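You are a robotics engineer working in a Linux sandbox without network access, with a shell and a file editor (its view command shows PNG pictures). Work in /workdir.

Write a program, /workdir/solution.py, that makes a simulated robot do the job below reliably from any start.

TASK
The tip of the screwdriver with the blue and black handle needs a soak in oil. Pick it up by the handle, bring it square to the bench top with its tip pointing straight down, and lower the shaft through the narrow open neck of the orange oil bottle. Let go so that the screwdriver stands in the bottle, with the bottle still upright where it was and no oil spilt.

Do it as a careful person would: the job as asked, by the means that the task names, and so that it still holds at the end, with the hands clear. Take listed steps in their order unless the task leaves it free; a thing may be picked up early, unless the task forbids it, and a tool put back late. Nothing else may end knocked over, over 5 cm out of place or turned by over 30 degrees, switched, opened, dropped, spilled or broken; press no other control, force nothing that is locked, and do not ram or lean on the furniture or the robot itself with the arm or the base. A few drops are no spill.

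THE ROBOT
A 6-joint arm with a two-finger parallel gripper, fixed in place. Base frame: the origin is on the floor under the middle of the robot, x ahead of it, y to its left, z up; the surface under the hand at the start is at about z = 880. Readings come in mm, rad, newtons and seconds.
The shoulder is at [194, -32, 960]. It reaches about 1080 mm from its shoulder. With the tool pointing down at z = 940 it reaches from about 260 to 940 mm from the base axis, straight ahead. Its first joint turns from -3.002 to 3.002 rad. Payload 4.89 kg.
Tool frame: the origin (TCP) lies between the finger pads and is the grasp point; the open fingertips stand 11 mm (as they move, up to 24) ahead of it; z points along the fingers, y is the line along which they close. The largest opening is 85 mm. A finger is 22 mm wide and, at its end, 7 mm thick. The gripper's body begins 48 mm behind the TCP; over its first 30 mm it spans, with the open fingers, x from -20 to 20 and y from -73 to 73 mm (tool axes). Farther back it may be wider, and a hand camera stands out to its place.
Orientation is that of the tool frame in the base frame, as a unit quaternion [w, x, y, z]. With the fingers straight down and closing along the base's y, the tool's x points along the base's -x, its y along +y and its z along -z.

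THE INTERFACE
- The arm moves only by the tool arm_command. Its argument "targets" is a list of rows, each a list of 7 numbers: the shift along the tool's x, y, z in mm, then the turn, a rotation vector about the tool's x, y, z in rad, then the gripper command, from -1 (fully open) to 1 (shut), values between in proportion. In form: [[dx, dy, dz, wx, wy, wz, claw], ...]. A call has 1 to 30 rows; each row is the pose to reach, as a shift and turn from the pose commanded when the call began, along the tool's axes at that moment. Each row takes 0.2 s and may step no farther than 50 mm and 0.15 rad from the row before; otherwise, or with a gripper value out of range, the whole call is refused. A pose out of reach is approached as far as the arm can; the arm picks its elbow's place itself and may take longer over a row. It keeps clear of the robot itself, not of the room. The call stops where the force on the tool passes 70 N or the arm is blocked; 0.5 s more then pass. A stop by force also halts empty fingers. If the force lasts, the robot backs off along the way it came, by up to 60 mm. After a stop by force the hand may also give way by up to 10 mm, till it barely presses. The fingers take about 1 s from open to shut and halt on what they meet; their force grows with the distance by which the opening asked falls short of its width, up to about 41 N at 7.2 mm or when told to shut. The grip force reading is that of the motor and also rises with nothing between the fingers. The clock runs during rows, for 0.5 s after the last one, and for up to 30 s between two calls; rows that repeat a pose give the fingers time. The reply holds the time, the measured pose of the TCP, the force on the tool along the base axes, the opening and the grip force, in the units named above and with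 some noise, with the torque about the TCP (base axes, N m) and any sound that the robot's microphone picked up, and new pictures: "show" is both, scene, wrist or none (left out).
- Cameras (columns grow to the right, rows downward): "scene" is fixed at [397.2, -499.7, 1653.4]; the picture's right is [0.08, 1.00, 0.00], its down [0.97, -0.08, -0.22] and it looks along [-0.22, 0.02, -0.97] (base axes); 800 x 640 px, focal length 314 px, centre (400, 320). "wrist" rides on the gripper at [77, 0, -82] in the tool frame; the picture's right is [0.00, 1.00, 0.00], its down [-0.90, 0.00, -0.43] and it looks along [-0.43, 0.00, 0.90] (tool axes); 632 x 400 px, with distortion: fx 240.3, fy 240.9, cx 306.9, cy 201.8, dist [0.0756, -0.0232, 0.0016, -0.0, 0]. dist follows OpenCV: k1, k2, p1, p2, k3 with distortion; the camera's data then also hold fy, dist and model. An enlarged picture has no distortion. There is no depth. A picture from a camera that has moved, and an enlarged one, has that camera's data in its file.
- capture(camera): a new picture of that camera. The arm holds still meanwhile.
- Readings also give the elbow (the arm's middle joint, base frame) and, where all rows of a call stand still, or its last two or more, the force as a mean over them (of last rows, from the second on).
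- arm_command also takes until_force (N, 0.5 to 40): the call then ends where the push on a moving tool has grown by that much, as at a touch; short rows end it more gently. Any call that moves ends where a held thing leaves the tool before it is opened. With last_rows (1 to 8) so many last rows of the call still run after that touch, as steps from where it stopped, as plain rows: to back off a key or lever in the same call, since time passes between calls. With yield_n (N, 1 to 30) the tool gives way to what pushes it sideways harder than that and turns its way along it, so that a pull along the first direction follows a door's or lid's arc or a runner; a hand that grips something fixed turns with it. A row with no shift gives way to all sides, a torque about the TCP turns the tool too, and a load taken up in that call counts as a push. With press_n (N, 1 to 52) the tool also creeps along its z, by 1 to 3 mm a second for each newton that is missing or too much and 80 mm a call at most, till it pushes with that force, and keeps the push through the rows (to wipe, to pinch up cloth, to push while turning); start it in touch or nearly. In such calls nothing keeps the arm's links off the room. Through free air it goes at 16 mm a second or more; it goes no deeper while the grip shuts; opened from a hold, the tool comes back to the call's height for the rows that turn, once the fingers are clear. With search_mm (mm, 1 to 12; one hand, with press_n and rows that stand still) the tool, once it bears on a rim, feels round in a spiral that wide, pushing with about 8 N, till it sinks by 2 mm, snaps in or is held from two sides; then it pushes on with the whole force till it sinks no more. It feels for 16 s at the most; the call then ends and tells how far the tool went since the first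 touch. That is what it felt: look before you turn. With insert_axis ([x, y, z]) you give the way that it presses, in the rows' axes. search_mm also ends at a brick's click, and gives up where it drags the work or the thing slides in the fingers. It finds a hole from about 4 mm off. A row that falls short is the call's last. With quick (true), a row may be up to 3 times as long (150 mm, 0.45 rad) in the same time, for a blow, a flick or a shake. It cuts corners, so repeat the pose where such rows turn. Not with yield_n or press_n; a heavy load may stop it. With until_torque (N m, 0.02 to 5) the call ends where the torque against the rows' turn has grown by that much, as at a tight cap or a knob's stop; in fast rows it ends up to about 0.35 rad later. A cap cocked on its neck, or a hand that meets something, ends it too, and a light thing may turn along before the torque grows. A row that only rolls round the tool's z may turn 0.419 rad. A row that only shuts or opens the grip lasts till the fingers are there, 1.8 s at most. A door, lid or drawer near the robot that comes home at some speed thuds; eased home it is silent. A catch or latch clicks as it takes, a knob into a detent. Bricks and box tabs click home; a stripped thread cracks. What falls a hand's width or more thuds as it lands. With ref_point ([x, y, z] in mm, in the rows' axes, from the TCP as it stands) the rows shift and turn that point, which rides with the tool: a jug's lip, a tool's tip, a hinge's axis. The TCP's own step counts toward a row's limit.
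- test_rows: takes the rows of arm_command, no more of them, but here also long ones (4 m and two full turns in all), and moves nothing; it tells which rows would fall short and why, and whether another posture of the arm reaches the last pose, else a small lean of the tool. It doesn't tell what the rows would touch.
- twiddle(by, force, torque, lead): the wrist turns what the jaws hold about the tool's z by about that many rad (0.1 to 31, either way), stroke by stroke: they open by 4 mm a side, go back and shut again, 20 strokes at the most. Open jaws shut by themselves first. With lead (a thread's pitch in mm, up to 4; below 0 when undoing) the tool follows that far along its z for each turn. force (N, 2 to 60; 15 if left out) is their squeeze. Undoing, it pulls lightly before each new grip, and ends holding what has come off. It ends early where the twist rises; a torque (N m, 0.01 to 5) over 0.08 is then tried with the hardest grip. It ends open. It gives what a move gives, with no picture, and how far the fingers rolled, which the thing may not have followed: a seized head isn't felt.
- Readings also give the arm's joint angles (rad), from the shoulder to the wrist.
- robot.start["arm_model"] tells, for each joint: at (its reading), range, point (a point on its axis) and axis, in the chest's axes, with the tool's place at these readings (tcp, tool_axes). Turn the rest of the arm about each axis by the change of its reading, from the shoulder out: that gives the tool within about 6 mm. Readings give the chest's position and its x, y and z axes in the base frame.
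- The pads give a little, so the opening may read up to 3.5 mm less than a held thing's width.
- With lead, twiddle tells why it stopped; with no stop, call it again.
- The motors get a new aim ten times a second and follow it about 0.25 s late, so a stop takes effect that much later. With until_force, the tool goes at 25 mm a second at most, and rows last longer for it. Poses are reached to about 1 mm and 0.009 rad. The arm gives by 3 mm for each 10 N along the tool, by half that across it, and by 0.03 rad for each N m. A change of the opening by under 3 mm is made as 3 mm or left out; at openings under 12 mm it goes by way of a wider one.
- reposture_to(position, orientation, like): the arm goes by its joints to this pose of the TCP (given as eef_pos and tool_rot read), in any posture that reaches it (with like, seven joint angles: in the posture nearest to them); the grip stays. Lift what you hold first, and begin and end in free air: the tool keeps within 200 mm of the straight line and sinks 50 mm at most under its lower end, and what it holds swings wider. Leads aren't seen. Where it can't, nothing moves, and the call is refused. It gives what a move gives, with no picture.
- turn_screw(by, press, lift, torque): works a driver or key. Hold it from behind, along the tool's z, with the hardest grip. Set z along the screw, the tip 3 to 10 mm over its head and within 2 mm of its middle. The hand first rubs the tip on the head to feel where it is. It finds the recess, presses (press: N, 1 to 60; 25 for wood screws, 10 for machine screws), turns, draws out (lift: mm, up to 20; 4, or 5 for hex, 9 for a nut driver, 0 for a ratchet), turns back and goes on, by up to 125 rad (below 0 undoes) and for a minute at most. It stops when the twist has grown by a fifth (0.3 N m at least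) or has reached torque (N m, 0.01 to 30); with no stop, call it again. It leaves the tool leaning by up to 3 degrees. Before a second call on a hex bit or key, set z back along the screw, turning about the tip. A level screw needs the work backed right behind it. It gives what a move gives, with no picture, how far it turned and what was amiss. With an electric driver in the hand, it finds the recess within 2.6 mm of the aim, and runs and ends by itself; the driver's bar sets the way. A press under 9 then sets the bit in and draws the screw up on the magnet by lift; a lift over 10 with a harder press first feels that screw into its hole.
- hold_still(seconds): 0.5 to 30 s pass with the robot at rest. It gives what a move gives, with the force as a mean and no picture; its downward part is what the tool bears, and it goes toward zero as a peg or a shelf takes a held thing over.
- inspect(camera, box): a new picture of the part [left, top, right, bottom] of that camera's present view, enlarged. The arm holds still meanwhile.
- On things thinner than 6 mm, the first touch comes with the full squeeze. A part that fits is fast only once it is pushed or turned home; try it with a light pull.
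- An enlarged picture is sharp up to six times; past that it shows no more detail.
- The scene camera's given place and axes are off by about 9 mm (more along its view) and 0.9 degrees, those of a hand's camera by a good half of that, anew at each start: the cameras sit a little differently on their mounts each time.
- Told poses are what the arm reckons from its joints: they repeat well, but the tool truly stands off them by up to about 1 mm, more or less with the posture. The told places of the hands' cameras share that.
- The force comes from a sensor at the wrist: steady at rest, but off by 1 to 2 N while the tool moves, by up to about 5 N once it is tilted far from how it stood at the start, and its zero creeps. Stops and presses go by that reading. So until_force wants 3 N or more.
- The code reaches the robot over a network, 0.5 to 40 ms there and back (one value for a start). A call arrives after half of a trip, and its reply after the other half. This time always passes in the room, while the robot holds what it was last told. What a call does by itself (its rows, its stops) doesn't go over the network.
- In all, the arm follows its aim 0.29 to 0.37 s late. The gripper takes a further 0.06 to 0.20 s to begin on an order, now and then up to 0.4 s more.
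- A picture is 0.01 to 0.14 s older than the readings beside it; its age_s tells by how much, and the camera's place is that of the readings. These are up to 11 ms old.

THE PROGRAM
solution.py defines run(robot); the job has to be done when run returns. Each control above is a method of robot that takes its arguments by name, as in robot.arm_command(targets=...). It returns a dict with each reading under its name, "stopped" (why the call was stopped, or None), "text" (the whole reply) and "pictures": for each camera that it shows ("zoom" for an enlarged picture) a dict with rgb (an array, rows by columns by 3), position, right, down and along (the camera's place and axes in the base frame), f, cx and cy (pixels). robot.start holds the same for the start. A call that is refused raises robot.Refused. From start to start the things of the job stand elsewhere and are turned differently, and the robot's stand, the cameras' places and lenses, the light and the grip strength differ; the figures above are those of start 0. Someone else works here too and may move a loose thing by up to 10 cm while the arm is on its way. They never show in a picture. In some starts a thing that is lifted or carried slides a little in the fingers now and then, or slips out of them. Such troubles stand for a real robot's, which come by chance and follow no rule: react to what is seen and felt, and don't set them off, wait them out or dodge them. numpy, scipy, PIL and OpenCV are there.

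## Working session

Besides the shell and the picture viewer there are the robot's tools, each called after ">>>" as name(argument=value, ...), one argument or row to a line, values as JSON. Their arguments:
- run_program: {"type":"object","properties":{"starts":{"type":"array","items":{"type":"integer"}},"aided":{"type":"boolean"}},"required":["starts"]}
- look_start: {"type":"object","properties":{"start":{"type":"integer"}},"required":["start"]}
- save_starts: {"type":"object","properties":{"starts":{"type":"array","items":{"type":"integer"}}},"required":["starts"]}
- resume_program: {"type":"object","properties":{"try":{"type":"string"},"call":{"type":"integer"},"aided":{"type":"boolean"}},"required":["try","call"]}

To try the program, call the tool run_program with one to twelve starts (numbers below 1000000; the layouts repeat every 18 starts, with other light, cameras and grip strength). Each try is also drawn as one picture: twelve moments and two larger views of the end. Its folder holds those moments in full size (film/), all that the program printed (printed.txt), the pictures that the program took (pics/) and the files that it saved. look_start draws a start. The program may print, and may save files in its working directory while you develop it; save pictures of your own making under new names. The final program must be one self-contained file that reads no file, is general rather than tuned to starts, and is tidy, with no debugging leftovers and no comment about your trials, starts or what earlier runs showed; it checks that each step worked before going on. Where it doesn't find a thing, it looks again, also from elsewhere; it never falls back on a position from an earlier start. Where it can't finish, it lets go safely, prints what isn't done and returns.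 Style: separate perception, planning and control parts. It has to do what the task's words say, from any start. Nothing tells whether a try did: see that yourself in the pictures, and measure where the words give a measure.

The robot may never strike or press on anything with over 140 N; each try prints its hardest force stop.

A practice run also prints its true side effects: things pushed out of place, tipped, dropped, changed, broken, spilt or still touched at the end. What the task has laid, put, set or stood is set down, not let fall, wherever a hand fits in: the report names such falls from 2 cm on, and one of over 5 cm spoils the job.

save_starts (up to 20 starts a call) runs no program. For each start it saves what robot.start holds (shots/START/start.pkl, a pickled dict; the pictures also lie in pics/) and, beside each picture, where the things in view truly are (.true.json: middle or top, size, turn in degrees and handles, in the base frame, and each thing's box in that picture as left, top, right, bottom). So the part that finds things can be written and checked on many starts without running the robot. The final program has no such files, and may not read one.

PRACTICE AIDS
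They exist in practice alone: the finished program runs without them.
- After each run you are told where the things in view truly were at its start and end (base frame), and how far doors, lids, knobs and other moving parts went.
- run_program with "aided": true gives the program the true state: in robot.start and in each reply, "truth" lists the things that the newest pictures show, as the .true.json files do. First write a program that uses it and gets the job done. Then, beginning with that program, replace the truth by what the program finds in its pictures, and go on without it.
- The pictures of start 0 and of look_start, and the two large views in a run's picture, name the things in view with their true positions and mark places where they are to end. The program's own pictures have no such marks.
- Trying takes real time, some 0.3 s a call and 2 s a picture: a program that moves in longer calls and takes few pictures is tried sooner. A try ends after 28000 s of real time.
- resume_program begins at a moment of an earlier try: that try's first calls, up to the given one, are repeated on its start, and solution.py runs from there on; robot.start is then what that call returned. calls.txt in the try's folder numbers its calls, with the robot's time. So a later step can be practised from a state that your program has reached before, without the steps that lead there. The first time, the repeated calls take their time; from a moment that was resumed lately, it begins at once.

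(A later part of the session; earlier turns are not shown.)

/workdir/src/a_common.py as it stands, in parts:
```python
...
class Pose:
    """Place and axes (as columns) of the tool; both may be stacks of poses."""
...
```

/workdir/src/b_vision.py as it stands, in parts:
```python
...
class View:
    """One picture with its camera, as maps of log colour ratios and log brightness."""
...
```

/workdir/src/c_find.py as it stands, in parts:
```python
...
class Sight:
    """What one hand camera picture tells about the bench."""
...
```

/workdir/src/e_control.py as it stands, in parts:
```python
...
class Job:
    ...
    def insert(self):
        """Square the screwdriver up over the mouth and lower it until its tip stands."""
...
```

```bash
cd /workdir; cat src/c_find.py
```

```text
# ======================================================================================
# Perception: finding the screwdriver and the bottle
# ======================================================================================

# Likely shifts and turns for `fit_outline`
STANDING = (25, 25, 1, 0.002, 0.002, 0.002)
LYING = (12, 12, 1.5, 0.01, 0.01, 0.15)
HELD = (10, 3, 10, 0.02, 0.25, 0.04)


def ramp(values, low, high):
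    return np.clip((values - low) / (high - low), 0, 1)


def blob_points(view, mask, least_area, z):
    """The middles of the mask's patches, taken to lie at the height z, within reach."""
    _, _, stats, centres = cv2.connectedComponentsWithStats(mask.astype(np.uint8))
    points = [view.point_at_height(c, z) for c in centres[1:][stats[1:, -1] >= least_area]]
    return [p for p in points if p is not None and np.linalg.norm(p[:2]) < 1100]


def orange_map(view):
    hue = view.red / np.maximum(view.yellow, 0.05)
    return ramp(view.warm, 0.75, 0.95) * ramp(hue, 0.3, 0.38) * ramp(-hue, -1.3, -1.0)


def find_bottle(view):
    """The upright bottle and how sure that is (0 to 1), or (None, 0)."""
    orange, found = orange_map(view), (None, 0.0)
    for point in blob_points(view, orange > 0.5, 40, BENCH_Z + BOTTLE_HEIGHT / 2):
        guess = Rod(np.append(point[:2], BENCH_Z), UP)
        bottle, support = fit_outline(view, bottle_edges, guess, 0, STANDING, (20, 14, 8, 5, 4))
        outline, normals, along = BOTTLE.silhouette(bottle, view.place)
        outline, normals = (part[along < NECK_BOTTOM - 8] for part in (outline, normals))
        filled = view.read(orange, view.project(outline - 7 * normals)) * view.shows(outline)
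        clear = 1 - view.read(orange, view.project(outline + 9 * normals))
        sure = np.sqrt(support) * np.mean(filled * clear) if support else 0.0
        if sure > max(found[1], 0.45):
            found = (bottle, sure)
    return found


def handle_likeness(view, blue, butts, axes):
    """How much each of the given poses shows blue, black, blue with bench on both sides."""
    sides = unit(np.cross(axes, view.place - butts))
    tops = np.cross(sides, axes)

    def mean(image, places, across):
        along, across = (grid.ravel() for grid in np.meshgrid(places, across))
        height = np.sqrt(np.maximum(DRIVER.radius_at(along) ** 2 - across ** 2, 0))
        points = butts[:, None] + sum(
            v[:, None] * k[:, None] for v, k in ((axes, along), (sides, across), (tops, height)))
        return (view.read(image, view.project(points)) * view.shows(points)).mean(axis=1)

    grip, beside = np.arange(26.0, 70, 7), [-25.0, 25.0]
    contrast = mean(view.light, grip, beside) - mean(view.light, grip, [-6.0, 0.0, 6.0])
    return (mean(blue, [6.0, 10.0], [-6.0, 0.0, 6.0]) * mean(blue, [86.0, 91.0, 96.0], [-3.0, 3.0])
            * ramp(contrast, 0.0, 0.35) * (1 - mean(blue, grip, [0.0]))
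            * (1 - mean(blue, [5.0, 50.0, 90.0, 120.0], beside)) ** 2)


def find_driver(view):
    """The screwdriver lying on the bench and how sure that is (0 to 1), or (None, 0)."""
    blue = ramp(-view.warm, -0.15, 0.1) * ramp(-view.yellow, -0.05, 0.05)
    guesses = []
    for point in blob_points(view, blue > 0.6, 4, BENCH_Z + 22):
        for anchors in ([2, 7, 12], [84, 90, 96, 102]):       # the patch is the butt or the collar
            yaws, anchors = (g.ravel() for g in np.meshgrid(np.arange(0, 2 * np.pi, 0.06), anchors))
            rods = lying_driver(point, anchors, yaws)
            likeness = handle_likeness(view, blue, rods.origin, rods.axis)
            best = np.argmax(likeness)
            guesses.append((likeness[best], Rod(rods.origin[best], rods.axis[best])))
    found = (None, 0.0)
    for likeness, guess in sorted(guesses, key=lambda g: -g[0])[:6]:
        if likeness > 0.03:
            driver, support = fit_outline(view, driver_edges, guess, 50, LYING, (12, 9, 7, 5, 4, 3))
            likeness = handle_likeness(view, blue, driver.origin[None], driver.axis[None])[0]
            sure = support * np.sqrt(likeness)
            if sure > max(found[1], 0.5):
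                found = (driver, sure)
    return found


def held_edges(rod, eye):
    """The screwdriver's edges that neither the fingers nor reflections disturb."""
    edges = driver_edges(rod, eye)
    return edges[edges.kinds == BLUE]


def fit_held_driver(view, tool, expected):
    """The screwdriver between the fingers, which may have slid from the expected pose."""
    pivot = (tool.place - expected.origin) @ expected.axis
    found = (expected, 0.0)
    for swing in (0, 0.12, -0.12, 0.25, -0.25, 0.4, -0.4):
        axis = turn(swing * tool.axes[:, 1]) @ expected.axis
        guess = Rod(expected.at(pivot) - pivot * axis, axis)
        fit = fit_outline(view, held_edges, guess, pivot, HELD, (8, 6, 4, 3, 2, 2), tool.axes)
        found = max(found, fit, key=lambda f: f[1])
        if found[1] > 0.7:
            break
    return found


def fit_bottle_past_driver(view, driver, expected):
    """The bottle as it shows between the fingers, behind the held screwdriver."""
    def outline(rod, eye):
        edges = bottle_edges(rod, eye)
        return edges[~DRIVER.hides(driver, eye, edges.points)]

    return fit_outline(view, outline, expected, 0, STANDING, (14, 10, 7, 5, 3, 2, 2))


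def fit_standing_driver(view, bottle):
    """The screwdriver standing in the bottle, leaning whichever way, and its support."""
    def outline(rod, eye):
        edges = driver_edges(rod, eye)
        return edges[(edges.points - rod.origin) @ rod.axis < HANDLE_LENGTH]

    fits = []
    for lean in (np.zeros(3), *heading(np.arange(6) * np.pi / 3)):
        axis = unit(-UP - 0.13 * lean)
        tip = bottle.at(BOTTLE_FLOOR) - 3 * lean
        fits.append(fit_outline(view, outline, Rod(tip - DRIVER_LENGTH * axis, axis), HANDLE_LENGTH,
                                (5, 5, 3, 0.1, 0.1, 0.01), (12, 9, 6, 4, 3, 2)))
    return max(fits, key=lambda fit: fit[1])


# ======================================================================================
# Perception: the hand camera's mount, and what stands on the bench
# ======================================================================================

def finger_mask(view, tool):
    """The part of a hand camera's picture that the open hand may cover."""
    mask = np.zeros(view.size[::-1], np.uint8)
    boxes = [((-16, 16), (side * 24, side * 58), (-45, 24)) for side in (-1, 1)]
    boxes += [((-22, 22), (-90, 90), (-60, -42))]
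    boxes += [((-22, 22), (side * 40, side * 95), (-60, -15)) for side in (-1, 1)]
    for box in boxes:
        corners = view.project(tool.to_base(np.array(list(itertools.product(*box)), float)))
        cv2.fillConvexPoly(mask, cv2.convexHull(corners.astype(np.int32)), 1)
    return mask > 0


class Mount:
    """The hand camera's offset from its told place, learnt from the bench's grain.

    Marks seen in several pictures have to fall on the same spot of the bench top.
    """
    LIKELY = np.array([6, 6, 6, 0.01, 0.01, 0.01])

    def __init__(self):
        self.error = np.zeros(6)         # shift and turn, in tool axes
        self.shots, self.pairs = [], []

    def view(self, picture, tool):
        return View(picture, tool.axes @ self.error[:3], tool.axes @ self.error[3:])

    @staticmethod
    def on_bench(shot, marks, error):
        view, tool, rays, _ = shot
        place = view.place + tool.axes @ error[:3]
        rays = rays[marks] @ turn(tool.axes @ error[3:]).T
        return place[:2] + rays[:, :2] * (BENCH_Z - place[2]) / np.minimum(rays[:, 2:], -0.05)

    def learn(self, picture, tool):
        view = View(picture)
        grain = np.clip(128 + 500 * (view.light - cv2.GaussianBlur(view.light, (0, 0), 12)), 0, 255)
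        on_wood = cv2.blur(wood_mask(view, tool).astype(np.float32), (15, 15)) > 0.6
        marks, looks = cv2.SIFT_create(1500, contrastThreshold=0.02).detectAndCompute(
            grain.astype(np.uint8), on_wood.astype(np.uint8))
        if len(marks) < 20:
            return
        shot = (view, tool, view.rays(np.array([mark.pt for mark in marks]) - 0.25), looks)
        for earlier in self.shots:
            spots = [self.on_bench(s, slice(None), np.zeros(6)) for s in (shot, earlier)]
            near = (cdist(*spots) < 45).astype(np.uint8)
            matches = [(m[0].queryIdx, m[0].trainIdx)
                       for m in cv2.BFMatcher().knnMatch(looks, earlier[3], 2, mask=near)
                       if len(m) == 2 and m[0].distance < 0.7 * m[1].distance]
            if len(matches) >= 10:
                self.pairs.append((shot, earlier, *np.array(matches).T))
        self.shots.append(shot)
        if self.pairs:
            self.solve()

    def solve(self):
        def misses(error):
            gaps = [self.on_bench(a, i, error) - self.on_bench(b, j, error) for a, b, i, j in self.pairs]
            return np.concatenate([*(gap.ravel() for gap in gaps), 3 * error / self.LIKELY])

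        error = np.zeros(6)
        for scale in (8, 3, 1.5):
            error = least_squares(misses, error, loss="cauchy", f_scale=scale, x_scale=self.LIKELY).x
        if np.all(np.abs(error) < 4 * self.LIKELY):
            self.error = error


def wood_mask(view, tool):
    """Pixels of a hand camera's picture that show bare bench, lit or shaded."""
    red, yellow, light = (cv2.GaussianBlur(m, (0, 0), 1) for m in (view.red, view.yellow, view.light))
    shade = np.clip(WOOD[2] - light, 0, 1)
    wood = ((red > 0.13 - 0.15 * shade) & (red < 0.34) & (yellow > 0.19 - 0.06 * shade)
            & (yellow < 0.48) & (light > 3.8))
    return cv2.medianBlur(wood.astype(np.uint8), 5).astype(bool) & ~finger_mask(view, tool)


class Sight:
    """What one hand camera picture tells about the bench."""

    def __init__(self, view, tool, driver, bottle):
        self.view = view
        self.unhidden = ~finger_mask(view, tool)
        wood = wood_mask(view, tool)
        self.lit_wood = wood & (view.light > 4.3) & (view.yellow > 0.2) & (view.red > 0.13)
        free = wood.astype(np.uint8)
        for shape, rod in ((DRIVER, driver), (BOTTLE, bottle)):
            if rod is not None:
                points, normals, _ = shape.silhouette(rod, view.place)
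                corners = view.project(points + 6 * normals).astype(np.int32)
                cv2.fillConvexPoly(free, cv2.convexHull(corners), 1)
        # Pixels whose rays meet nothing but the bench, the screwdriver or the bottle
        self.free = (free > 0) & self.unhidden


class HeightMap:
    """How high things may stand on each spot of the bench, as far as pictures rule out.

    Rays that end on bare bench have crossed free air. What lies beyond the bench counts as
    a wall, but for the gap between the bench and the robot.
    """
    CELL, HALF, TALLEST, WALL = 8.0, 1280.0, 300.0, 2000.0

    def __init__(self, sights, column):
        """`column` is where the arm is mounted."""
        ticks = np.arange(-self.HALF, self.HALF, self.CELL)
        self.spots = np.stack([*np.meshgrid(ticks, ticks, indexing="ij"),
                               np.full((len(ticks),) * 2, BENCH_Z)], axis=-1)
        seen, free, lit = self.votes(sights, self.spots, ("unhidden", "free", "lit_wood"))
        bare = ((lit > 0) & (2 * free > seen)).astype(np.uint8)
        bench = self.outline_of(cv2.morphologyEx(bare, cv2.MORPH_OPEN, self.disc(24)))
        self.inset = cv2.distanceTransform(bench, cv2.DIST_L2, 5) * self.CELL
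        self.height = np.full(bench.shape, self.WALL, np.float32)
        self.height[self.gap_before(bench, column)] = 0
        self.height[level_distance(self.spots, column) < 130] = self.WALL
        levels = np.arange(0, self.TALLEST + 1, 10)
        free = self.votes(sights, self.spots[bench > 0][:, None] + np.outer(levels, UP), ["free"])[0] > 0
        free[:, -1] = True
        self.height[bench > 0] = levels[np.argmax(free, axis=1)]
        self.height = ndimage.grey_opening(self.height, 2)
        self.widened = {}

    @staticmethod
    def votes(sights, points, masks):
        """For each of the named masks, in how many sights each point falls on it."""
        votes = np.zeros((len(masks), *points.shape[:-1]), int)
        for sight in sights:
            shown = sight.view.shows(points)
            columns, rows = np.rint(sight.view.project(points[shown])).astype(int).T
            for count, mask in zip(votes, masks):
                count[shown] += getattr(sight, mask)[rows, columns]
        return votes

    def disc(self, radius):
        return cv2.getStructuringElement(cv2.MORPH_ELLIPSE, (2 * round(radius / self.CELL) + 1,) * 2)

    @staticmethod
    def outline_of(bare):
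        """The convex outline of the bare patches that are not stray ones, filled."""
        _, labels, stats, _ = cv2.connectedComponentsWithStats(bare)
        areas = np.append(0, stats[1:, -1])
        bench = np.zeros_like(bare)
        if areas.any():
            cells = cv2.findNonZero((areas > 0.15 * areas.max()).astype(np.uint8)[labels])
            cv2.fillConvexPoly(bench, cv2.convexHull(cells), 1)
        return bench

    def gap_before(self, bench, column):
        """Cells on the way from the arm's column to the bench."""
        gap = np.zeros_like(bench)
        cells = np.argwhere(bench | (level_distance(self.spots, column) < 130))
        cv2.fillConvexPoly(gap, cv2.convexHull(cells[:, ::-1].astype(np.int32)), 1)
        return gap > 0

    def cells(self, points):
        index = np.rint((points[..., :2] + self.HALF) / self.CELL).astype(int)
        index = np.clip(index, 0, len(self.spots) - 1)
        return index[..., 0], index[..., 1]

    def top_within(self, points, radius):
        """The greatest height above the bench within that radius of each point."""
        if radius not in self.widened:
            self.widened[radius] = cv2.dilate(self.height, self.disc(radius))
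        return self.widened[radius][self.cells(points)]

    def from_edge(self, points):
        return self.inset[self.cells(points)]
```

```bash
cd /workdir; cat src/d_plan.py
```

```text
# ======================================================================================
# Planning
#
# A stance is [x, y, z, yaw, lean]: the fingers close level, across the heading `yaw`, and
# lean from straight down toward that heading; the hand camera is on the side behind.
# ======================================================================================

GRIP_POINT = 46.0        # from the butt
APPROACH = 130.0         # height above the grasp from which the hand takes a close look
CARRY_LIFT = 25.0
HOVER = 24.0             # the tip's height above the mouth before it goes in
RETREAT = 90.0
SURVEY_Z = BENCH_Z + 430
FULLY_OPEN = 85.0
STRAY = 100.0            # how far someone else may have moved the bottle
ROW_STEP, ROW_SWING = 45.0, 0.14


def make_stance(place, yaw, lean):
    return np.stack(np.broadcast_arrays(*np.moveaxis(place, -1, 0), yaw, lean), axis=-1)


def pose_of(stance):
    ahead, lean = heading(stance[..., 3]), stance[..., 4:]
    z = ahead * np.sin(lean) - UP * np.cos(lean)
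    x = -ahead * np.cos(lean) - UP * np.sin(lean)
    return Pose(stance[..., :3], np.stack([x, np.cross(z, x), z], axis=-1))


def stance_of(tool):
    yaw, fingers = yaw_of(tool.axes[:, 1]) - np.pi / 2, tool.axes[:, 2]
    return make_stance(tool.place, yaw, np.arctan2(fingers @ heading(yaw), -fingers[2]))


def raised(stance, height):
    return stance + np.multiply.outer(height, [0, 0, 1, 0, 0])


class Kinematics:
    """Joint angles in closed form, with the elbow up and the wrist unflipped."""

    def __init__(self, start):
        model = start["arm_model"]
        chest = Pose(np.array(start["chest position"]), np.array(start["chest axes"]).T)
        joints = [i for i, axis in enumerate(model["axis"]) if np.any(axis)]
        points = chest.to_base(np.array(model["point"])[joints])
        axes = np.array(model["axis"])[joints] @ chest.axes.T
        tool = Pose(chest.to_base(np.array([model["tcp"]]))[0], chest.axes @ np.array(model["tool_axes"]).T)
        self.column = points[0]
        self.shoulder_z = points[1, 2]
        self.hand_length = (tool.place - points[4]) @ tool.axes[:, 2]
        wrist = tool.place - self.hand_length * tool.axes[:, 2]
        self.side_offset = (wrist - self.column) @ axes[1]
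        self.upper_arm, self.forearm, self.wrist_link = (
            np.linalg.norm(np.cross(b - a, axes[1])) for a, b in zip(points[1:4], [*points[2:4], wrist]))
        self.zero = 0.0
        self.zero = np.array(model["at"])[joints] - self.solve(tool)[0]
        self.low, self.high = np.array(model["range"])[joints].T + [[0.04], [-0.04]]
        # Keep clear of the folded and the stretched elbow and of the wrist's singular poses.
        self.low[[1, 2, 4]] = np.maximum(self.low[[1, 2, 4]], [-0.7, 0.3, 0.45])
        self.high[[2, 4]] = np.minimum(self.high[[2, 4]], [2.6, np.pi - 0.45])

    def solve(self, pose):
        """The six angles, and the middles of the wrist's housings."""
        x, z = pose.axes[..., 0], pose.axes[..., 2]
        wrist = pose.place - self.hand_length * z
        out = np.maximum(level_distance(wrist, self.column), self.side_offset + 1)
        swing = yaw_of(wrist - self.column) - np.arcsin(self.side_offset / out)
        ahead, left = heading(swing), heading(swing + np.pi / 2)
        link = unit(np.cross(left, z) + 1e-9)
        knuckle = wrist + self.wrist_link * link
        reach, rise = np.sum((knuckle - self.column) * ahead, axis=-1), knuckle[..., 2] - self.shoulder_z
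        a, b = self.upper_arm, self.forearm
        elbow = np.arccos(np.clip((reach ** 2 + rise ** 2 - a * a - b * b) / (2 * a * b), -1, 1))
        shoulder = np.arctan2(reach, rise) - np.arctan2(b * np.sin(elbow), a + b * np.cos(elbow))
        pitch = shoulder + elbow + np.pi / 2 - np.arctan2(-np.sum(link * ahead, axis=-1), -link[..., 2])
        bend = np.arccos(np.clip(np.sum(z * left, axis=-1), -1, 1))
        roll = np.arctan2(np.sum(np.cross(link, x) * z, axis=-1), np.sum(link * x, axis=-1))
        angles = np.stack([swing, shoulder, elbow, pitch, bend, roll], axis=-1) + self.zero
        middles = np.array([0, 0, 0, 1.8, 0, 0])
        housings = np.stack([wrist, knuckle, knuckle - self.side_offset * left], axis=-2)
        return wrap(angles - middles) + middles, housings

    def slack(self, angles):
        """How far the joint nearest to its limit is from it."""
        return np.minimum(angles - self.low, self.high - angles).min(axis=-1)


def hand_balls(opening):
    """Balls (radius, centres in the tool frame) that enclose the hand."""
    fingers = [(0, side * (opening / 2 + out), z) for side in (-1, 1) for out, z in ((1, 8), (5, -10))]
    knuckles = [(0, side * (opening / 2 + 14), z) for side in (-1, 1) for z in (-35, -62)]
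    fittings = [(82, 0, -101), (55, 0, -105), (-38, 0, -95), (-38, 0, -112)]
    body = [(0, 0, z) for z in (-85, -115, -145, -180)]
    return [(12, np.array(fingers)), (20, np.array(knuckles + fittings)), (42, np.array(body, float))]


def driver_balls(held):
    return [(17, held.at(np.arange(12.0, 100, 20))), (4, held.at(np.linspace(110, DRIVER_LENGTH - 4, 7)))]


@dataclass
class Grip:
    """A way to take the handle; only the ways with the camera behind the butt see the tip."""
    lean: float
    opening: float
    margin: float
    backward: bool = False

    def stance(self, driver):
        place = driver.at(GRIP_POINT)
        place[..., 2] = BENCH_Z + 2 + 22 * np.cos(self.lean) + 11 * abs(np.sin(self.lean))
        return make_stance(place, yaw_of(driver.axis) + np.pi * self.backward, self.lean)


def grips(leans, ways, margins):
    return [Grip(np.radians(lean), opening, margin, backward)
            for margin in margins for opening in (62, 48) for lean in leans for backward in ways]


USUAL_GRIP = Grip(np.radians(15), 62, 12)
# In order of preference, each with whether it serves to put the screwdriver in the bottle
# or only to lay it somewhere handier first.
GRIPS = ([(grip, True) for grip in grips((15, 12, 20), [False], [10])]
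         + [(grip, False) for grip in grips((0, 12, -12), [False, True], [10])]
         + [(grip, True) for grip in grips((15, 12, 20), [False], [0])]
         + [(grip, False) for grip in grips((0, 12, -12, -25), [False, True], [0, -8])])


class Planner:
    """Finds grasps and routes among what stands on the bench."""

    def __init__(self, kinematics, heights=None, bottle=None):
        self.kinematics, self.heights, self.bottle = kinematics, heights, bottle

    def top_within(self, points, radius, stray):
        if self.heights is None:
            return np.zeros(points.shape[:-1])
        top = self.heights.top_within(points, max(radius, 0))
        near = level_distance(points, self.bottle.origin) < BOTTLE_RADIUS + radius + stray
        return np.maximum(top * (top > 10), BOTTLE_HEIGHT * near)

    def lowest(self, stances, balls, margin, stray=0.0):
        """The least height of the TCP at which the balls and the wrist pass over everything."""
        pose = pose_of(stances)
        groups = [(radius, pose.to_base(centres)) for radius, centres in balls]
        groups.append((62, self.kinematics.solve(pose)[1]))
        needs = []
        for radius, centres in groups:
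            top = self.top_within(centres, radius + margin, stray)
            needs.append((BENCH_Z + top + margin * (top > 0) + radius - centres[..., 2]).max(axis=-1))
        return stances[..., 2] + np.max(needs, axis=0)

    def slack(self, stances):
        return self.kinematics.slack(self.kinematics.solve(pose_of(stances))[0])

    def allows(self, grip, stances, slack=0.0):
        return ((self.lowest(stances, hand_balls(grip.opening), grip.margin) <= stances[..., 2])
                & (self.slack(stances) > slack) & (self.slack(raised(stances, APPROACH)) > slack))

    def routes(self, start, goals, opening, held=None, goal_costs=0.0, margin=12, stray=0.0):
        """The best few routes from the start to any of the goals, each as a list of stances.

        Each is laid as low as the things below it allow. With the screwdriver in hand, the
        best keep it low and well inside the bench, so that it comes to no harm if it slips.
        """
        t = np.linspace(0, 1, 36)
        bows, leads = ((0,), (0,)) if held is None else ((0, -70, 70, -150, 150), (0, 0.3, 0.55))
        goal, long_way, bow, lead = (g.reshape(-1, 1) for g in np.meshgrid(
            np.arange(len(goals)), (0, 1), bows, leads))
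        goal = goal.ravel()
        change = goals[goal] - start
        yaw_change = wrap(change[:, 3:4])
        yaw_change -= long_way * 2 * np.pi * np.sign(yaw_change)
        paths = start + change[:, None] * t[:, None]
        paths[..., :3] += heading(yaw_of(change) + np.pi / 2)[:, None] * (bow * np.sin(np.pi * t))[..., None]
        paths[..., 3] = start[3] + yaw_change * np.minimum(t / (1 - 0.4 * lead), 1)
        paths[..., 4] = start[4] + change[:, 4:] * np.maximum(t - lead, 0) / (1 - lead)
        smooth = np.abs(np.diff(self.kinematics.solve(pose_of(paths))[0], axis=1)).max(axis=(1, 2)) < 1
        paths, goal = paths[smooth], goal[smooth]

        balls = hand_balls(opening) + ([] if held is None else driver_balls(held))
        cruise = np.minimum(start[2] + CARRY_LIFT * (held is not None), goals[goal, 2:3])
        needs = np.maximum(self.lowest(paths, balls, margin, stray), cruise)
        if held is not None:
            points = pose_of(paths).to_base(held.at(np.array([0, BALANCE_POINT, DRIVER_LENGTH])))
            above = points[..., 2] - paths[..., 2:3] - BENCH_Z
            needs = np.maximum(needs, (CARRY_LIFT + np.array([15, 12, 4]) - above).max(axis=-1))
        needs[:, 0], needs[:, -1] = np.maximum(needs[:, 0], start[2]), np.maximum(needs[:, -1], goals[goal, 2])
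        slope = 18.0 * np.maximum(np.abs(np.subtract.outer(range(len(t)), range(len(t)))) - 1, 0)
        paths[..., 2] = (needs[:, None] - slope).max(axis=-1)

        steps = np.diff(paths, axis=1)
        rows = np.maximum(np.linalg.norm(steps[..., :3], axis=-1) / ROW_STEP,
                          np.linalg.norm(steps[..., 3:], axis=-1) / ROW_SWING)
        if held is not None:
            fall = (above[..., 1] + paths[..., 2])[:, 1:]
            exposed = np.clip(1 - self.heights.from_edge(points[:, 1:, 1]) / (70 + 0.8 * fall), 0, 1)
            rows = rows * (1 + fall / 100 + 12 * exposed ** 2)
        costs = rows.sum(axis=1) + np.broadcast_to(goal_costs, len(goals))[goal]
        costs += (2 * paths[:, 0, 2] - 2 * start[2] + paths[:, -1, 2] - goals[goal, 2]) / ROW_STEP
        usable = ((self.slack(paths) >= min(0, self.slack(start) - 0.02)).all(axis=1)
                  & (paths[..., 2].max(axis=1) < max(start[2], SURVEY_Z) + 120))
        return [np.vstack([paths[i], goals[goal[i]]]) for i in np.argsort(costs) if usable[i]][:8]

    def routes_to_bottle(self, start, held):
        """Routes that end with the screwdriver upright, its tip a little above the mouth."""
        lean = np.arctan2(held.axis[2], -held.axis[0]) - np.pi / 2
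        goals = make_stance(np.zeros(3), np.arange(0, 2 * np.pi, np.pi / 24), lean)
        goals[:, :3] = self.bottle.at(BOTTLE_HEIGHT + HOVER) - pose_of(goals).axes @ held.at(DRIVER_LENGTH)
        lowered = raised(goals, BOTTLE_FLOOR - BOTTLE_HEIGHT - HOVER)
        withdrawn = lowered.copy()
        withdrawn[:, :3] -= RETREAT * pose_of(lowered).axes[..., 2]
        stances = np.stack([goals, lowered, withdrawn])
        slack = self.slack(stances).min(axis=0)
        roomy, tight = ((self.lowest(stances, hand_balls(FULLY_OPEN), margin) - stances[..., 2]).max(axis=0)
                        for margin in (25, 4))
        usable = (slack > 0.05) & (tight <= 0)
        costs = np.clip(roomy, 0, 40) + 60 * np.maximum(0.25 - slack, 0)
        return self.routes(start, goals[usable], 34, held, costs[usable], stray=STRAY) if usable.any() else []

    def routes_to_free_spot(self, start, held, grip):
        """Routes that end over a clear spot from which the usual grip can take the handle."""
        shifts = np.arange(-320, 321, 40.0)
        x, y, yaws = (g.ravel() for g in np.meshgrid(shifts, shifts, np.arange(0, 2 * np.pi, np.pi / 9)))
        rods = lying_driver(start[:3] + np.stack([x, y, 0 * x], axis=-1), GRIP_POINT, yaws)
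        points = rods.origin[:, None] + rods.axis[:, None] * np.linspace(0, DRIVER_LENGTH, 9)[:, None]
        inset = self.heights.from_edge(points).min(axis=1)
        clear = (inset > 50) & (self.top_within(points, 30, 50).max(axis=1) == 0)
        rods, inset = Rod(rods.origin[clear], rods.axis[clear]), inset[clear]
        goals = grip.stance(rods)
        usable = (self.allows(USUAL_GRIP, USUAL_GRIP.stance(rods), slack=0.25)
                  & self.allows(Grip(grip.lean, grip.opening, 12), goals, slack=0.05))
        goals, costs = raised(goals[usable], CARRY_LIFT), 0.15 * np.maximum(140 - inset[usable], 0)
        effort = level_distance(goals, start) / ROW_STEP + np.abs(wrap(goals[:, 3] - start[3])) / ROW_SWING
        best = np.argsort(effort + costs)[:200:8]
        return self.routes(start, goals[best], 34, held, costs[best], grip.margin) if len(best) else []

    def pick(self, driver):
        """The grip to use, whether it goes straight to the bottle, and the routes from there."""
        for grip, direct in GRIPS:
            stance = grip.stance(driver)
            if self.allows(grip, stance):
                held = driver.in_tool(pose_of(stance))
                routes = (self.routes_to_bottle(stance, held) if direct
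                          else self.routes_to_free_spot(stance, held, grip))
                if routes:
                    return grip, direct, routes
        return None

    def station(self, point, twist):
        """A stance high above the point, or as near to it as reach and walls allow."""
        column = self.kinematics.column
        place = column + unit((point - column) * [1, 1, 0]) * np.clip(level_distance(point, column), 380, 680)
        if self.heights is not None:
            spots = self.roomy_spots()
            if len(spots):
                place = spots[np.argmin(level_distance(spots, place))]
        return make_stance(np.append(place[:2], SURVEY_Z), yaw_of(place - column) + twist, -0.2)

    def roomy_spots(self):
        spots = self.heights.spots[::4, ::4].reshape(-1, 3)
        out = level_distance(spots, self.kinematics.column)
        spots = spots[(out > 380) & (out < 720) & (self.heights.from_edge(spots) > 0)]
        return spots[self.heights.top_within(spots, 200) < HeightMap.WALL]

    def survey_stations(self, here, driver, bottle):
        """Three views from above, turned against each other, that take in both things."""
        known = [thing.origin for thing in (driver, bottle) if thing is not None] or [here]
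        first, last = (driver.at(GRIP_POINT) if driver else known[0]), known[-1]
        middle = (first + last) / 2
        outward = heading(yaw_of(middle - self.kinematics.column))
        across = np.cross(UP, outward)
        side = 1 if (last - first) @ across >= 0 else -1
        spread = side * across * max(0, 110 - abs((last - first) @ across) / 2)
        return [self.station(last + spread, side * 0.9), self.station(middle + 70 * outward, 0.0),
                self.station(first - spread, -side * 0.9)]

    def search_station(self, visited):
        """A stance over the part of the bench farthest from those visited, or None."""
        spots = self.roomy_spots()
        if len(spots) == 0:
            return None
        gaps = cdist(spots[:, :2], np.array(visited)[:, :2]).min(axis=1)
        return self.station(spots[np.argmax(gaps)], 0.0) if gaps.max() > 100 else None


def upright_over(tool, held, point):
    """The pose nearest to `tool` in which the screwdriver points straight down at the point."""
    axis = tool.axes @ held.axis
    swing = np.cross(axis, -UP)
    axes = turn(unit(swing + 1e-12) * np.arctan2(np.linalg.norm(swing), -axis[2])) @ tool.axes
    return Pose(point - axes @ held.at(DRIVER_LENGTH), axes)
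```

```bash
cd /workdir; cat src/e_control.py
```

```text
# ======================================================================================
# Control
# ======================================================================================

class Setback(Exception):
    """A step didn't work; the job can be taken up again from a fresh look."""


class Impasse(Exception):
    """The job can't be finished."""


class Arm:
    """The robot's controls, in terms of poses in the base frame."""

    def __init__(self, robot):
        self.robot, self.reading, self.claw = robot, robot.start, -1.0

    @property
    def tool(self):
        w, x, y, z = self.reading["tool_rot"]
        return Pose(np.array(self.reading["eef_pos"], float), Rotation.from_quat([x, y, z, w]).as_matrix())

    @property
    def holding(self):
        return self.claw > 0.9 and self.reading["opening"] > 18

    def waypoints(self, path, step):
        """Poses along the path, one for each row; `step` may differ between its stretches."""
        tool = self.tool
        places = np.vstack([tool.place, path.place])
        turns = Rotation.from_matrix(np.concatenate([[tool.axes], np.reshape(path.axes, (-1, 3, 3))]))
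        rows = np.maximum(np.linalg.norm(np.diff(places, axis=0), axis=1) / step,
                          (turns[:-1].inv() * turns[1:]).magnitude() / ROW_SWING)
        marks = np.append(0, np.cumsum(rows + 1e-6))
        stops = np.linspace(0, marks[-1], int(np.ceil(marks[-1])) + 1)[1:]
        return Pose(np.stack([np.interp(stops, marks, c) for c in places.T], axis=1),
                    Slerp(marks, turns)(stops).as_matrix())

    def rows(self, poses, origin):
        shifts = (poses.place - origin.place) @ origin.axes
        turns = turn_vector(origin.axes.T @ poses.axes)
        for before, after in zip(turns, turns[1:]):      # count on past half a turn
            if np.linalg.norm(after - before) > np.pi:
                after -= 2 * np.pi * unit(after)
        return np.column_stack([shifts, turns, np.full(len(shifts), self.claw)]).tolist()

    def follow(self, path, step=ROW_STEP, **options):
        """Go along the path of poses; returns why the arm stopped early, or None."""
        poses = self.waypoints(path, step)
        for first in range(0, len(poses.place), 30):
            targets = self.rows(poses[first:first + 30], self.tool)
            self.reading = self.robot.arm_command(targets=targets, **options)
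            if self.reading["stopped"]:
                return self.reading["stopped"]
        return None

    def shift(self, shift, step=ROW_STEP, **options):
        return self.follow(self.tool.shifted(shift), step, **options)

    def can_follow(self, route):
        reply = self.robot.test_rows(targets=self.rows(pose_of(route[::-2][::-1]), self.tool))
        return not reply.get("would fall short")

    def set_opening(self, width, rows=1):
        self.claw = 1 - 2 * width / FULLY_OPEN
        self.reading = self.robot.arm_command(targets=[[0, 0, 0, 0, 0, 0, self.claw]] * rows)

    def wait(self, seconds):
        self.reading = self.robot.hold_still(seconds=seconds)

    def picture(self, camera, box=None):
        if box is None:
            return self.robot.capture(camera=camera)["pictures"][camera]
        return self.robot.inspect(camera=camera, box=box)["pictures"]["zoom"]


class Job:
    """The steps of the job, each checked before the next."""

    def __init__(self, robot):
        self.arm, self.mount = Arm(robot), Mount()
        self.kinematics = Kinematics(robot.start)
        self.planner = Planner(self.kinematics)
        self.driver = self.bottle = None     # where they were last seen
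        self.grip = self.held = None         # the grip in use, and the screwdriver in the tool frame
        self.sights = []

    # ---- looking ----

    def look(self, learn=False):
        picture = self.arm.picture("wrist")
        if learn and len(self.mount.shots) < 6:
            self.mount.learn(picture, self.arm.tool)
        return picture, self.arm.tool

    def view(self, points=None):
        """The hand camera's view, enlarged round the points if any are given."""
        view = self.mount.view(*self.look())
        if points is None:
            return view
        return self.mount.view(self.arm.picture("wrist", view.box_around(points, 35)), self.arm.tool)

    def take_in(self, shots):
        """Find both things in the hand camera's shots and map what stands round them."""
        views = [self.mount.view(*shot) for shot in shots]
        finds = [(find_driver(view), find_bottle(view)) for view in views]
        self.sights += [Sight(view, tool, driver, bottle)
                        for view, (_, tool), ((driver, _), (bottle, _)) in zip(views, shots, finds)]
        heights = HeightMap(self.sights, self.kinematics.column)
        driver, bottle = (latest_sure(found, heights) for found in zip(*finds))
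        self.driver, self.bottle = driver or self.driver, bottle or self.bottle
        self.planner = Planner(self.kinematics, heights, self.bottle)
        return driver, bottle

    def survey(self):
        """Look the bench over from above, from more places if a thing isn't found."""
        shots = [self.look(learn=True)]
        overview, near = View(self.arm.picture("scene")), self.mount.view(*shots[0])
        driver = find_driver(near)[0] or find_driver(overview)[0]
        bottle = find_bottle(near)[0] or find_bottle(overview)[0] or self.bottle
        stations = self.planner.survey_stations(self.arm.tool.place, driver, bottle)
        self.driver, self.bottle, self.sights = None, None, []
        shots += [self.visit(station) for station in stations]
        while True:
            self.take_in(shots)
            if self.driver and self.bottle:
                return
            station = self.planner.search_station(stations) if len(stations) < 9 else None
            if station is None:
                raise Impasse("the " + ("screwdriver isn't to be seen lying on the bench"
                                        if self.bottle else "bottle isn't to be seen standing upright"))
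            stations.append(station)
            shots = [self.visit(station)]

    def visit(self, station):
        self.travel(Planner(self.kinematics).routes(stance_of(self.arm.tool), station[None], FULLY_OPEN))
        return self.look(learn=True)

    # ---- moving ----

    def travel(self, routes):
        route = next((route for route in routes if self.arm.can_follow(route)), None)
        if route is None:
            raise Setback("no route is in reach")
        stopped = self.arm.follow(pose_of(route))
        if self.held and not self.arm.holding:
            raise Setback("the screwdriver slipped out of the fingers")
        if stopped or np.linalg.norm(self.arm.tool.place - route[-1, :3]) > 15:
            raise Setback(f"the hand didn't arrive ({stopped})")

    def rise(self):
        self.arm.shift(UP * max(SURVEY_Z - self.arm.tool.place[2], 0))

    # ---- picking up and laying down ----

    def approach(self):
        """Bring the open hand over the handle until a close look agrees with the plan."""
        looked = False
        for _ in range(6):
            plan = self.planner.pick(self.driver)
            if plan is None:
                raise Setback("there is no room to take the handle and carry it")
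            self.grip = plan[0]
            above, here = raised(self.grip.stance(self.driver), APPROACH), stance_of(self.arm.tool)
            if looked and level_distance(above, here) < 15 and np.abs(wrap(above - here)[3:]).max() < 0.15:
                return plan[1]
            self.arm.set_opening(self.grip.opening)
            self.travel(self.planner.routes(here, above[None], self.grip.opening, margin=self.grip.margin))
            bottle = self.bottle
            looked, seen = self.take_in([self.look(learn=True)])
            if not looked:
                raise Setback("the screwdriver is no longer where it lay")
            if seen and level_distance(seen.origin, bottle.origin) < 15:
                self.bottle = self.planner.bottle = bottle       # the views from above tell it better
        raise Setback("the screwdriver doesn't stay in place")

    def grasp(self):
        stance = self.grip.stance(self.driver)
        stopped = self.arm.follow(pose_of(raised(stance, np.array([APPROACH - 20, 40.0]))), 25)
        self.check_driver_in_place(stopped)
        stopped = self.arm.follow(pose_of(raised(stance, np.array([4.0, -12.0]))), np.array([5, 2]), until_force=4)
        height = self.arm.tool.place[2] - stance[2]
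        if not stopped or height > 3:
            raise Setback("the fingertips didn't come down on the bench beside the handle")
        stance[2] += height + 1.5 + 0.13 * (self.grip.opening - 33)      # shutting fingers grow longer
        self.arm.follow(pose_of(stance))
        self.check_driver_in_place(None)
        self.arm.set_opening(0, rows=2)
        if not 28 < self.arm.reading["opening"] < 38:
            self.arm.set_opening(self.grip.opening)
            raise Setback("the fingers didn't shut on the handle")
        held = self.driver.in_tool(self.arm.tool)
        self.held = Rod(held.origin * [1, 0, 1], unit(held.axis * [1, 0, 1]))

    def check_driver_in_place(self, stopped):
        seen, support = fit_outline(self.view(), driver_edges, self.driver, GRIP_POINT, LYING, (8, 6, 4, 3))
        if stopped or support < 0.4 or level_distance(seen.at(GRIP_POINT), self.driver.at(GRIP_POINT)) > 7:
            raise Setback("the handle isn't between the fingers")

    def lay_down(self):
        """Lay the screwdriver on a clear spot of the bench and let go."""
        self.travel(self.planner.routes_to_free_spot(stance_of(self.arm.tool), self.held, self.grip))
        self.lower_and_open()

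    def lower_and_open(self):
        depth = self.arm.tool.place[2] - BENCH_Z - 15
        self.arm.shift(-UP * depth, 3, until_force=8)
        self.arm.shift(UP * 2)
        self.arm.set_opening(42)
        self.arm.set_opening(self.grip.opening)
        self.held = None

    # ---- the bottle ----

    def sight_mouth(self):
        """Measure the screwdriver in the hand and the bottle below it in one picture."""
        tool = self.arm.tool
        expected = self.held.in_base(tool)
        view = self.view(np.array([expected.at(-25.0), expected.at(DRIVER_LENGTH), self.bottle.at(60.0)]))
        driver, support = fit_held_driver(view, tool, expected)
        if support < 0.45:
            raise Setback("the screwdriver isn't clearly seen in the hand")
        self.held = driver.in_tool(tool)
        bottle, support = fit_bottle_past_driver(view, driver, self.bottle)
        if support < 0.5:
            bottle = find_bottle(self.view())[0] or find_bottle(View(self.arm.picture("scene")))[0]
            if bottle is None or level_distance(bottle.origin, self.bottle.origin) > 1.5 * STRAY:
                raise Setback("the bottle is no longer where it stood")
        self.bottle = self.planner.bottle = Rod(np.append(bottle.origin[:2], BENCH_Z), UP)
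        return support >= 0.5

    def insert(self):
        """Square the screwdriver up over the mouth and lower it until its tip stands."""
        for _ in range(7):
            planned = self.held.at(DRIVER_LENGTH), self.bottle.origin
            sighted = self.sight_mouth()
            if max(np.linalg.norm(self.held.at(DRIVER_LENGTH) - planned[0]),
                   level_distance(self.bottle.origin, planned[1])) > 25 or not sighted:
                self.travel(self.planner.routes_to_bottle(stance_of(self.arm.tool), self.held))
                continue
            tool, mouth = self.arm.tool, self.bottle.at(BOTTLE_HEIGHT)
            driver, hover = self.held.in_base(tool), upright_over(tool, self.held, mouth + UP * HOVER)
            if level_distance(driver.at(DRIVER_LENGTH), mouth) < 6 and -driver.axis[2] > np.cos(0.04):
                if self.lower_in(hover):
                    return
            self.arm.follow(hover, 15)
            if not self.arm.holding:
                raise Setback("the screwdriver slipped out of the fingers")
        raise Setback("the tip doesn't find the way into the bottle")

    def lower_in(self, hover):
        """Go straight down from the hover; False if the tip met something on the way."""
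        travel = HOVER + BOTTLE_HEIGHT - BOTTLE_FLOOR
        depths = np.array([HOVER - 10, travel - 9, travel + 8])
        path = Pose(hover.place - np.outer(depths, UP), np.repeat(hover.axes[None], 3, axis=0))
        stopped = self.arm.follow(path, np.array([5, 5, 2]), until_force=3.5)
        if not self.arm.holding:
            return True                  # it has dropped; a look will tell whether into the bottle
        short = self.arm.tool.place[2] - (hover.place[2] - travel)
        if stopped and short >= 8:       # it may have slid down in the fingers
            tool = self.arm.tool
            expected = self.held.in_base(tool)
            driver, support = fit_held_driver(self.view(), tool, expected)
            short = (driver if support > 0.45 else expected).at(DRIVER_LENGTH)[2] - BENCH_Z - BOTTLE_FLOOR
        return bool(stopped) and short < 8

    def let_go(self):
        """Open by stages, so that the screwdriver sinks gently against the neck, and withdraw."""
        if self.arm.holding:
            self.arm.shift(UP * 0.5)
            for width in (38, 46, 58):
                self.arm.set_opening(width)
        self.arm.set_opening(FULLY_OPEN)
        self.held = None
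        self.arm.shift(-RETREAT * self.arm.tool.axes[:, 2], 12)
        self.arm.wait(1.0)

    def stands_in_bottle(self):
        view = self.view()
        driver, support = fit_standing_driver(view, self.bottle)
        bottle, upright = fit_bottle_past_driver(view, driver, self.bottle)
        return support > 0.5 and upright > 0.4 and level_distance(bottle.origin, self.bottle.origin) < 25

    # ---- the whole job ----

    def attempt(self):
        """One go at the job; True once the screwdriver is seen standing in the bottle."""
        self.survey()
        direct = self.approach()
        self.grasp()
        if not direct:
            self.lay_down()
            return False
        self.travel(self.planner.routes_to_bottle(stance_of(self.arm.tool), self.held))
        self.insert()
        self.let_go()
        if not self.stands_in_bottle():
            raise Setback("the screwdriver isn't seen standing in the bottle")
        return True

    def clear_hand(self):
        """Lay down whatever is held, and take the open hand up out of the way."""
        if self.held and self.arm.holding:
            try:
                self.lay_down()
            except Setback:
                if self.arm.holding:
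                    self.lower_and_open()
        self.held = None
        self.rise()
        self.arm.set_opening(FULLY_OPEN)


def latest_sure(finds, heights):
    """Of (thing, sureness) pairs in order of time, the surest at the place last seen."""
    finds = [(rod, sure) for rod, sure in finds if rod and heights.from_edge(rod.at(50.0)) > 0]
    if not finds:
        return None
    last = [rod for rod, sure in finds if sure > 0.7 * max(f[1] for f in finds)][-1]
    return max((f for f in finds if level_distance(f[0].origin, last.origin) < 15), key=lambda f: f[1])[0]


def run(robot):
    job = Job(robot)
    reason = "too many attempts failed"
    for _ in range(4):
        try:
            if job.attempt():
                print("The screwdriver stands in the bottle.")
                return
        except (Setback, robot.Refused) as setback:
            print(f"Starting over: {setback}.")
        except Impasse as impasse:
            reason = impasse
            break
        job.clear_hand()
    print(f"Not done: the screwdriver doesn't stand in the bottle; {reason}.")
```

```bash
cd /workdir; cat dev/util.py dev/maps.py dev/t8.py; cat runs/012_start5/notes.txt | cut -c1-330 | head -40; echo; cat runs/012_start8/notes.txt | cut -c1-250 | head -20
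```

```text
import pickle,json,sys,glob,time
_src=''.join(open(f).read() for f in sorted(glob.glob('/workdir/src/[a-z]_*.py')))
exec(compile(_src,'solution','exec'),globals())
np.set_printoptions(precision=2,suppress=True,linewidth=200)
def draw(pic,view,edges,scale=1,reach=None):
    im=cv2.resize(pic['rgb'][:,:,::-1],None,fx=scale,fy=scale,interpolation=cv2.INTER_CUBIC).copy()
    for e in edges:
        for p,k in zip(view.project(e.points),e.kinds):
            cv2.circle(im,tuple(int(np.clip(v,-1e6,1e6)) for v in ((p+.5)*scale-.5)*16),12,[(255,255,0),(0,255,255),(255,0,0),(0,0,255)][k],-1,cv2.LINE_AA,4)
    return im
def truth_of(s):
    t=json.load(open(f'/workdir/shots/{s%18}/pics/000_scene.true.json'))['things']
    c=np.array(t[0]['centre']); b=np.array(t[1]['centre'])
    return lying_driver(c,102,np.radians(t[0]['yaw'])),Rod(np.r_[b[:2],880],UP)
def grid(ims,cols,w=632,h=400):
    ims=[cv2.resize(i,(w,h),interpolation=cv2.INTER_AREA) for i in ims]
    while len(ims)%cols: ims.append(ims[0]*0)
    cv2.imwrite('/workdir/m0.jpg',np.vstack([np.hstack(ims[i:i+cols]) for i in range(0,len(ims),cols)]),[1,90])
exec(open('dev/util.py').read())
def mapim(m,route=None,label=''):
    h=m['height'].astype(float); im=cv2.applyColorMap(np.clip(h*255/300,0,255).astype('u1'),cv2.COLORMAP_TURBO); im[h>1000]=90; im[(h==0)]=(200,220,230); im[(h==0)&(m['inset']==0)]=255
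    k=3; im=cv2.resize(im,None,fx=k,fy=k,interpolation=cv2.INTER_NEAREST)
    P=lambda p:(int((p[1]+1280)/8*k+k/2),int((p[0]+1280)/8*k+k/2))
    if m['driver']: r=Rod(**m['driver']); cv2.line(im,P(r.at(0.)),P(r.at(204.)),(0,0,0),1); cv2.line(im,P(r.at(0.)),P(r.at(100.)),(0,0,0),8)
    if m['bottle']: cv2.circle(im,P(m['bottle']['origin']),12,(0,120,255),2)
    if route is not None:
        for s in route[::3]: cv2.line(im,P(s),P(s[:3]+50*heading(s[3])),(0,160,0)); cv2.circle(im,P(s),2,(0,0,255),-1)
    im=im[380:960,60:720].copy(); cv2.putText(im,label,(5,20),0,.6,(0,0,255),2); return im
if __name__=='__main__':
    ims=[]
    for a in sys.argv[1:]:
        run,_,k=a.partition(':'); st,L=pickle.load(open(f'runs/{run}/trace.pkl','rb')); idx=[i for i,e in enumerate(L) if e[0]=='map']; i=idx[int(k or 0)]
        nxt=[e for e in L[i+1:] if e[0] in('map','route')]
        ims.append(mapim(L[i][2],nxt[0][2] if nxt and nxt[0][0]=='route' else None,a))
    grid(ims,3,560,492)
exec(open('dev/util.py').read())
def bare(v):
    r,y,l=(cv2.GaussianBlur(m,(0,0),1) for m in (v.red,v.yellow,v.light))
    shade=np.clip(WOOD[2]-l,0,1)
    return (r>0.13-0.13*shade)&(r<0.33)&(y>0.19-.06*shade)&(y<0.46)&(l>3.6)
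ims=[]
for s,t in [(0,'survey1'),(1,'survey2'),(2,'survey0'),(3,'survey2'),(4,'survey2'),(5,'pre'),(6,'survey2'),(7,'pre'),(3,'pre')]:
    e={e['tag']:e for e in pickle.load(open(f'runs/006_start{s}/log.pkl','rb'))}[t]
    v=View(e['pic']); im=e['pic']['rgb'][:,:,::-1].copy(); m=bare(v); im[~m]=im[~m]*.6+np.array([100,0,100]); ims.append(im)
for s in (0,9,21,28,32,14):
    p=pickle.load(open(f'shots/{s}/start.pkl','rb'))['pictures']['scene']
    v=View(p); im=p['rgb'][:,:,::-1].copy(); m=bare(v); im[~m]=im[~m]*.6+np.array([100,0,100]); ims.append(im)
grid(ims,3,560,360)
survey
   #4 t=2.8 rows=8 [587.9, -330.2, 1309.9] open 85.1 F [0.2, 0.2, -0.5]  
   #8 t=5.5 rows=10 [359.5, -490.7, 1311.5] open 85.1 F [-0.4, 0.6, -0.2]  
   test_rows would fall short: row 17, 18, 19 (row 17: the arm would meet the robot's body; short by 3.0 mm and 0.017 rad; no clear posture reaches the last pose from here; it does with the tool turned by [0.035, 0.262, 0.035] rad about the base axes)
PRINT Starting over: no route is in reach.
clear_hand
   #12 t=6.4 rows=1 [359.8, -490.6, 1311.4] open 85.1 F [-0.1, 0.7, 0.0]  
   #13 t=7.3 rows=1 [359.8, -490.6, 1311.4] open 85.1 F [-0.3, 0.7, -0.1]  
survey
   #17 t=10.5 rows=10 [590.3, -329.2, 1310.1] open 85.1 F [0.6, -1.1, -0.8]  
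   #21 t=13.2 rows=10 [359.0, -495.1, 1309.3] open 85.1 F [-0.1, 0.6, -0.2]  
   test_rows would fall short: row 18, 19 (row 18: the arm would meet the robot's body; short by 11.0 mm and 0.052 rad; no clear posture reaches the last pose from here; it does with the tool turned by [0.035, 0.262, 0.035] rad about the base axes)
PRINT Starting over: no route is in reach.
clear_hand
   #25 t=14.2 rows=1 [359.1, -494.9, 1310.7] open 85.1 F [0.1, 0.7, -0.4]  
   #26 t=15.1 rows=1 [359.1, -494.9, 1310.6] open 85.1 F [0.3, 0.6, -0.3]  
survey
   #30 t=18.0 rows=10 [591.7, -328.1, 1308.2] open 85.1 F [0.0, 0.5, -0.5]  
   #34 t=20.7 rows=10 [360.1, -494.5, 1309.4] open 85.1 F [-0.2, 0.5, -0.2]  
   test_rows would fall short: row 18, 19 (row 18: the arm would meet the robot's body; short by 9.0 mm and 0.035 rad; no clear posture reaches the last pose from here; it does with the tool turned by [0.035, 0.262, 0.035] rad about the base axes)
PRINT Starting over: no route is in reach.
clear_hand
   #38 t=21.5 rows=1 [360.1, -494.4, 1309.4] open 85.1 F [0.2, 0.5, -0.1]  
   #39 t=22.4 rows=1 [360.1, -494.4, 1309.4] open 85.1 F [0.2, 0.3, -0.2]  
survey
   #43 t=25.3 rows=10 [592.1, -329.8, 1310.2] open 85.1 F [-0.1, -0.1, -0.5]  
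   #47 t=28.3 rows=10 [358.6, -492.5, 1309.7] open 85.1 F [0.0, 0.8, 0.0]  
   test_rows would fall short: row 18, 19 (row 18: the arm would meet the robot's body; short by 10.0 mm and 0.052 rad; no clear posture reaches the last pose from here; it does with the tool turned by [0.035, 0.262, 0.035] rad about the base axes)
PRINT Starting over: no route is in reach.
clear_hand
   #51 t=29.1 rows=1 [359.0, -492.6, 1309.8] open 85.1 F [0.2, 0.6, -0.3]  
   #52 t=30.0 rows=1 [359.0, -492.6, 1309.8] open 85.1 F [0.0, 0.8, -0.1]  
PRINT Not done: the screwdriver doesn't stand in the bottle; too many attempts failed.

survey
PRINT Starting over: no route is in reach.
clear_hand
   #3 t=1.8 rows=3 [512.3, -228.0, 1310.3] open 85.1 F [-0.6, -0.1, 0.1]  
   #4 t=2.6 rows=1 [512.5, -228.2, 1310.0] open 85.1 F [-0.5, -0.3, 0.0]  
survey
PRINT Starting over: no route is in reach.
clear_hand
   #7 t=4.1 rows=1 [512.5, -228.2, 1310.0] open 85.1 F [-0.4, -0.4, 0.2]  
   #8 t=4.9 rows=1 [512.5, -228.2, 1310.0] open 85.1 F [-0.6, -0.2, 0.0]  
survey
PRINT Starting over: no route is in reach.
clear_hand
   #11 t=6.4 rows=1 [512.5, -228.2, 1310.0] open 85.1 F [-0.3, -0.4, 0.1]  
   #12 t=7.2 rows=1 [512.5, -228.2, 1310.0] open 85.1 F [-0.4, -0.3, 0.0]  
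survey
PRINT Starting over: no route is in reach.
clear_hand
   #15 t=8.7 rows=1 [512.5, -228.2, 1310.0] open 85.1 F [-0.2, -0.3, 0.2]  
   #16 t=9.5 rows=1 [512.5, -228.2, 1310.0] open 85.1 F [-0.7, -0.1, 0.2]  
```

```bash
cd /workdir; cat > dev/sights.py <<'E'
import sys, pickle; sys.path.insert(0,'dev')
from util import *
run = sys.argv[1]; a,b = int(sys.argv[2]), int(sys.argv[3])
start, log = pickle.load(open(f'runs/{run}/trace.pkl','rb'))
def toolof(r):
    w,x,y,z = r['tool_rot']; return Pose(np.array(r['eef_pos'],float), Rotation.from_quat([x,y,z,w]).as_matrix())
last=start; ims=[]; k=0
for name,kw,r in log:
    if name in('map','route'): continue
    if 'eef_pos' in r: last=r
    if name=='capture' and kw['camera']=='wrist':
        if a<=k<b:
            p=r['pictures']['wrist']; v=View(p); s=Sight(v,toolof(last),None,None)
            im=p['rgb'][...,::-1].copy(); ov=im.copy(); ov[s.free]=(0.5*ov[s.free]+[100,0,0]).astype('u1'); ov[s.lit_wood]=(0.5*im[s.lit_wood]+[0,110,0]).astype('u1')
            ims+= [im,ov]
        k+=1
rows=[np.hstack(ims[i:i+2]) for i in range(0,len(ims),2)]
cv2.imwrite('m0.jpg',np.vstack(rows))
E
python dev/sights.py 012_start2 0 4
```

```text
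(no output)
```

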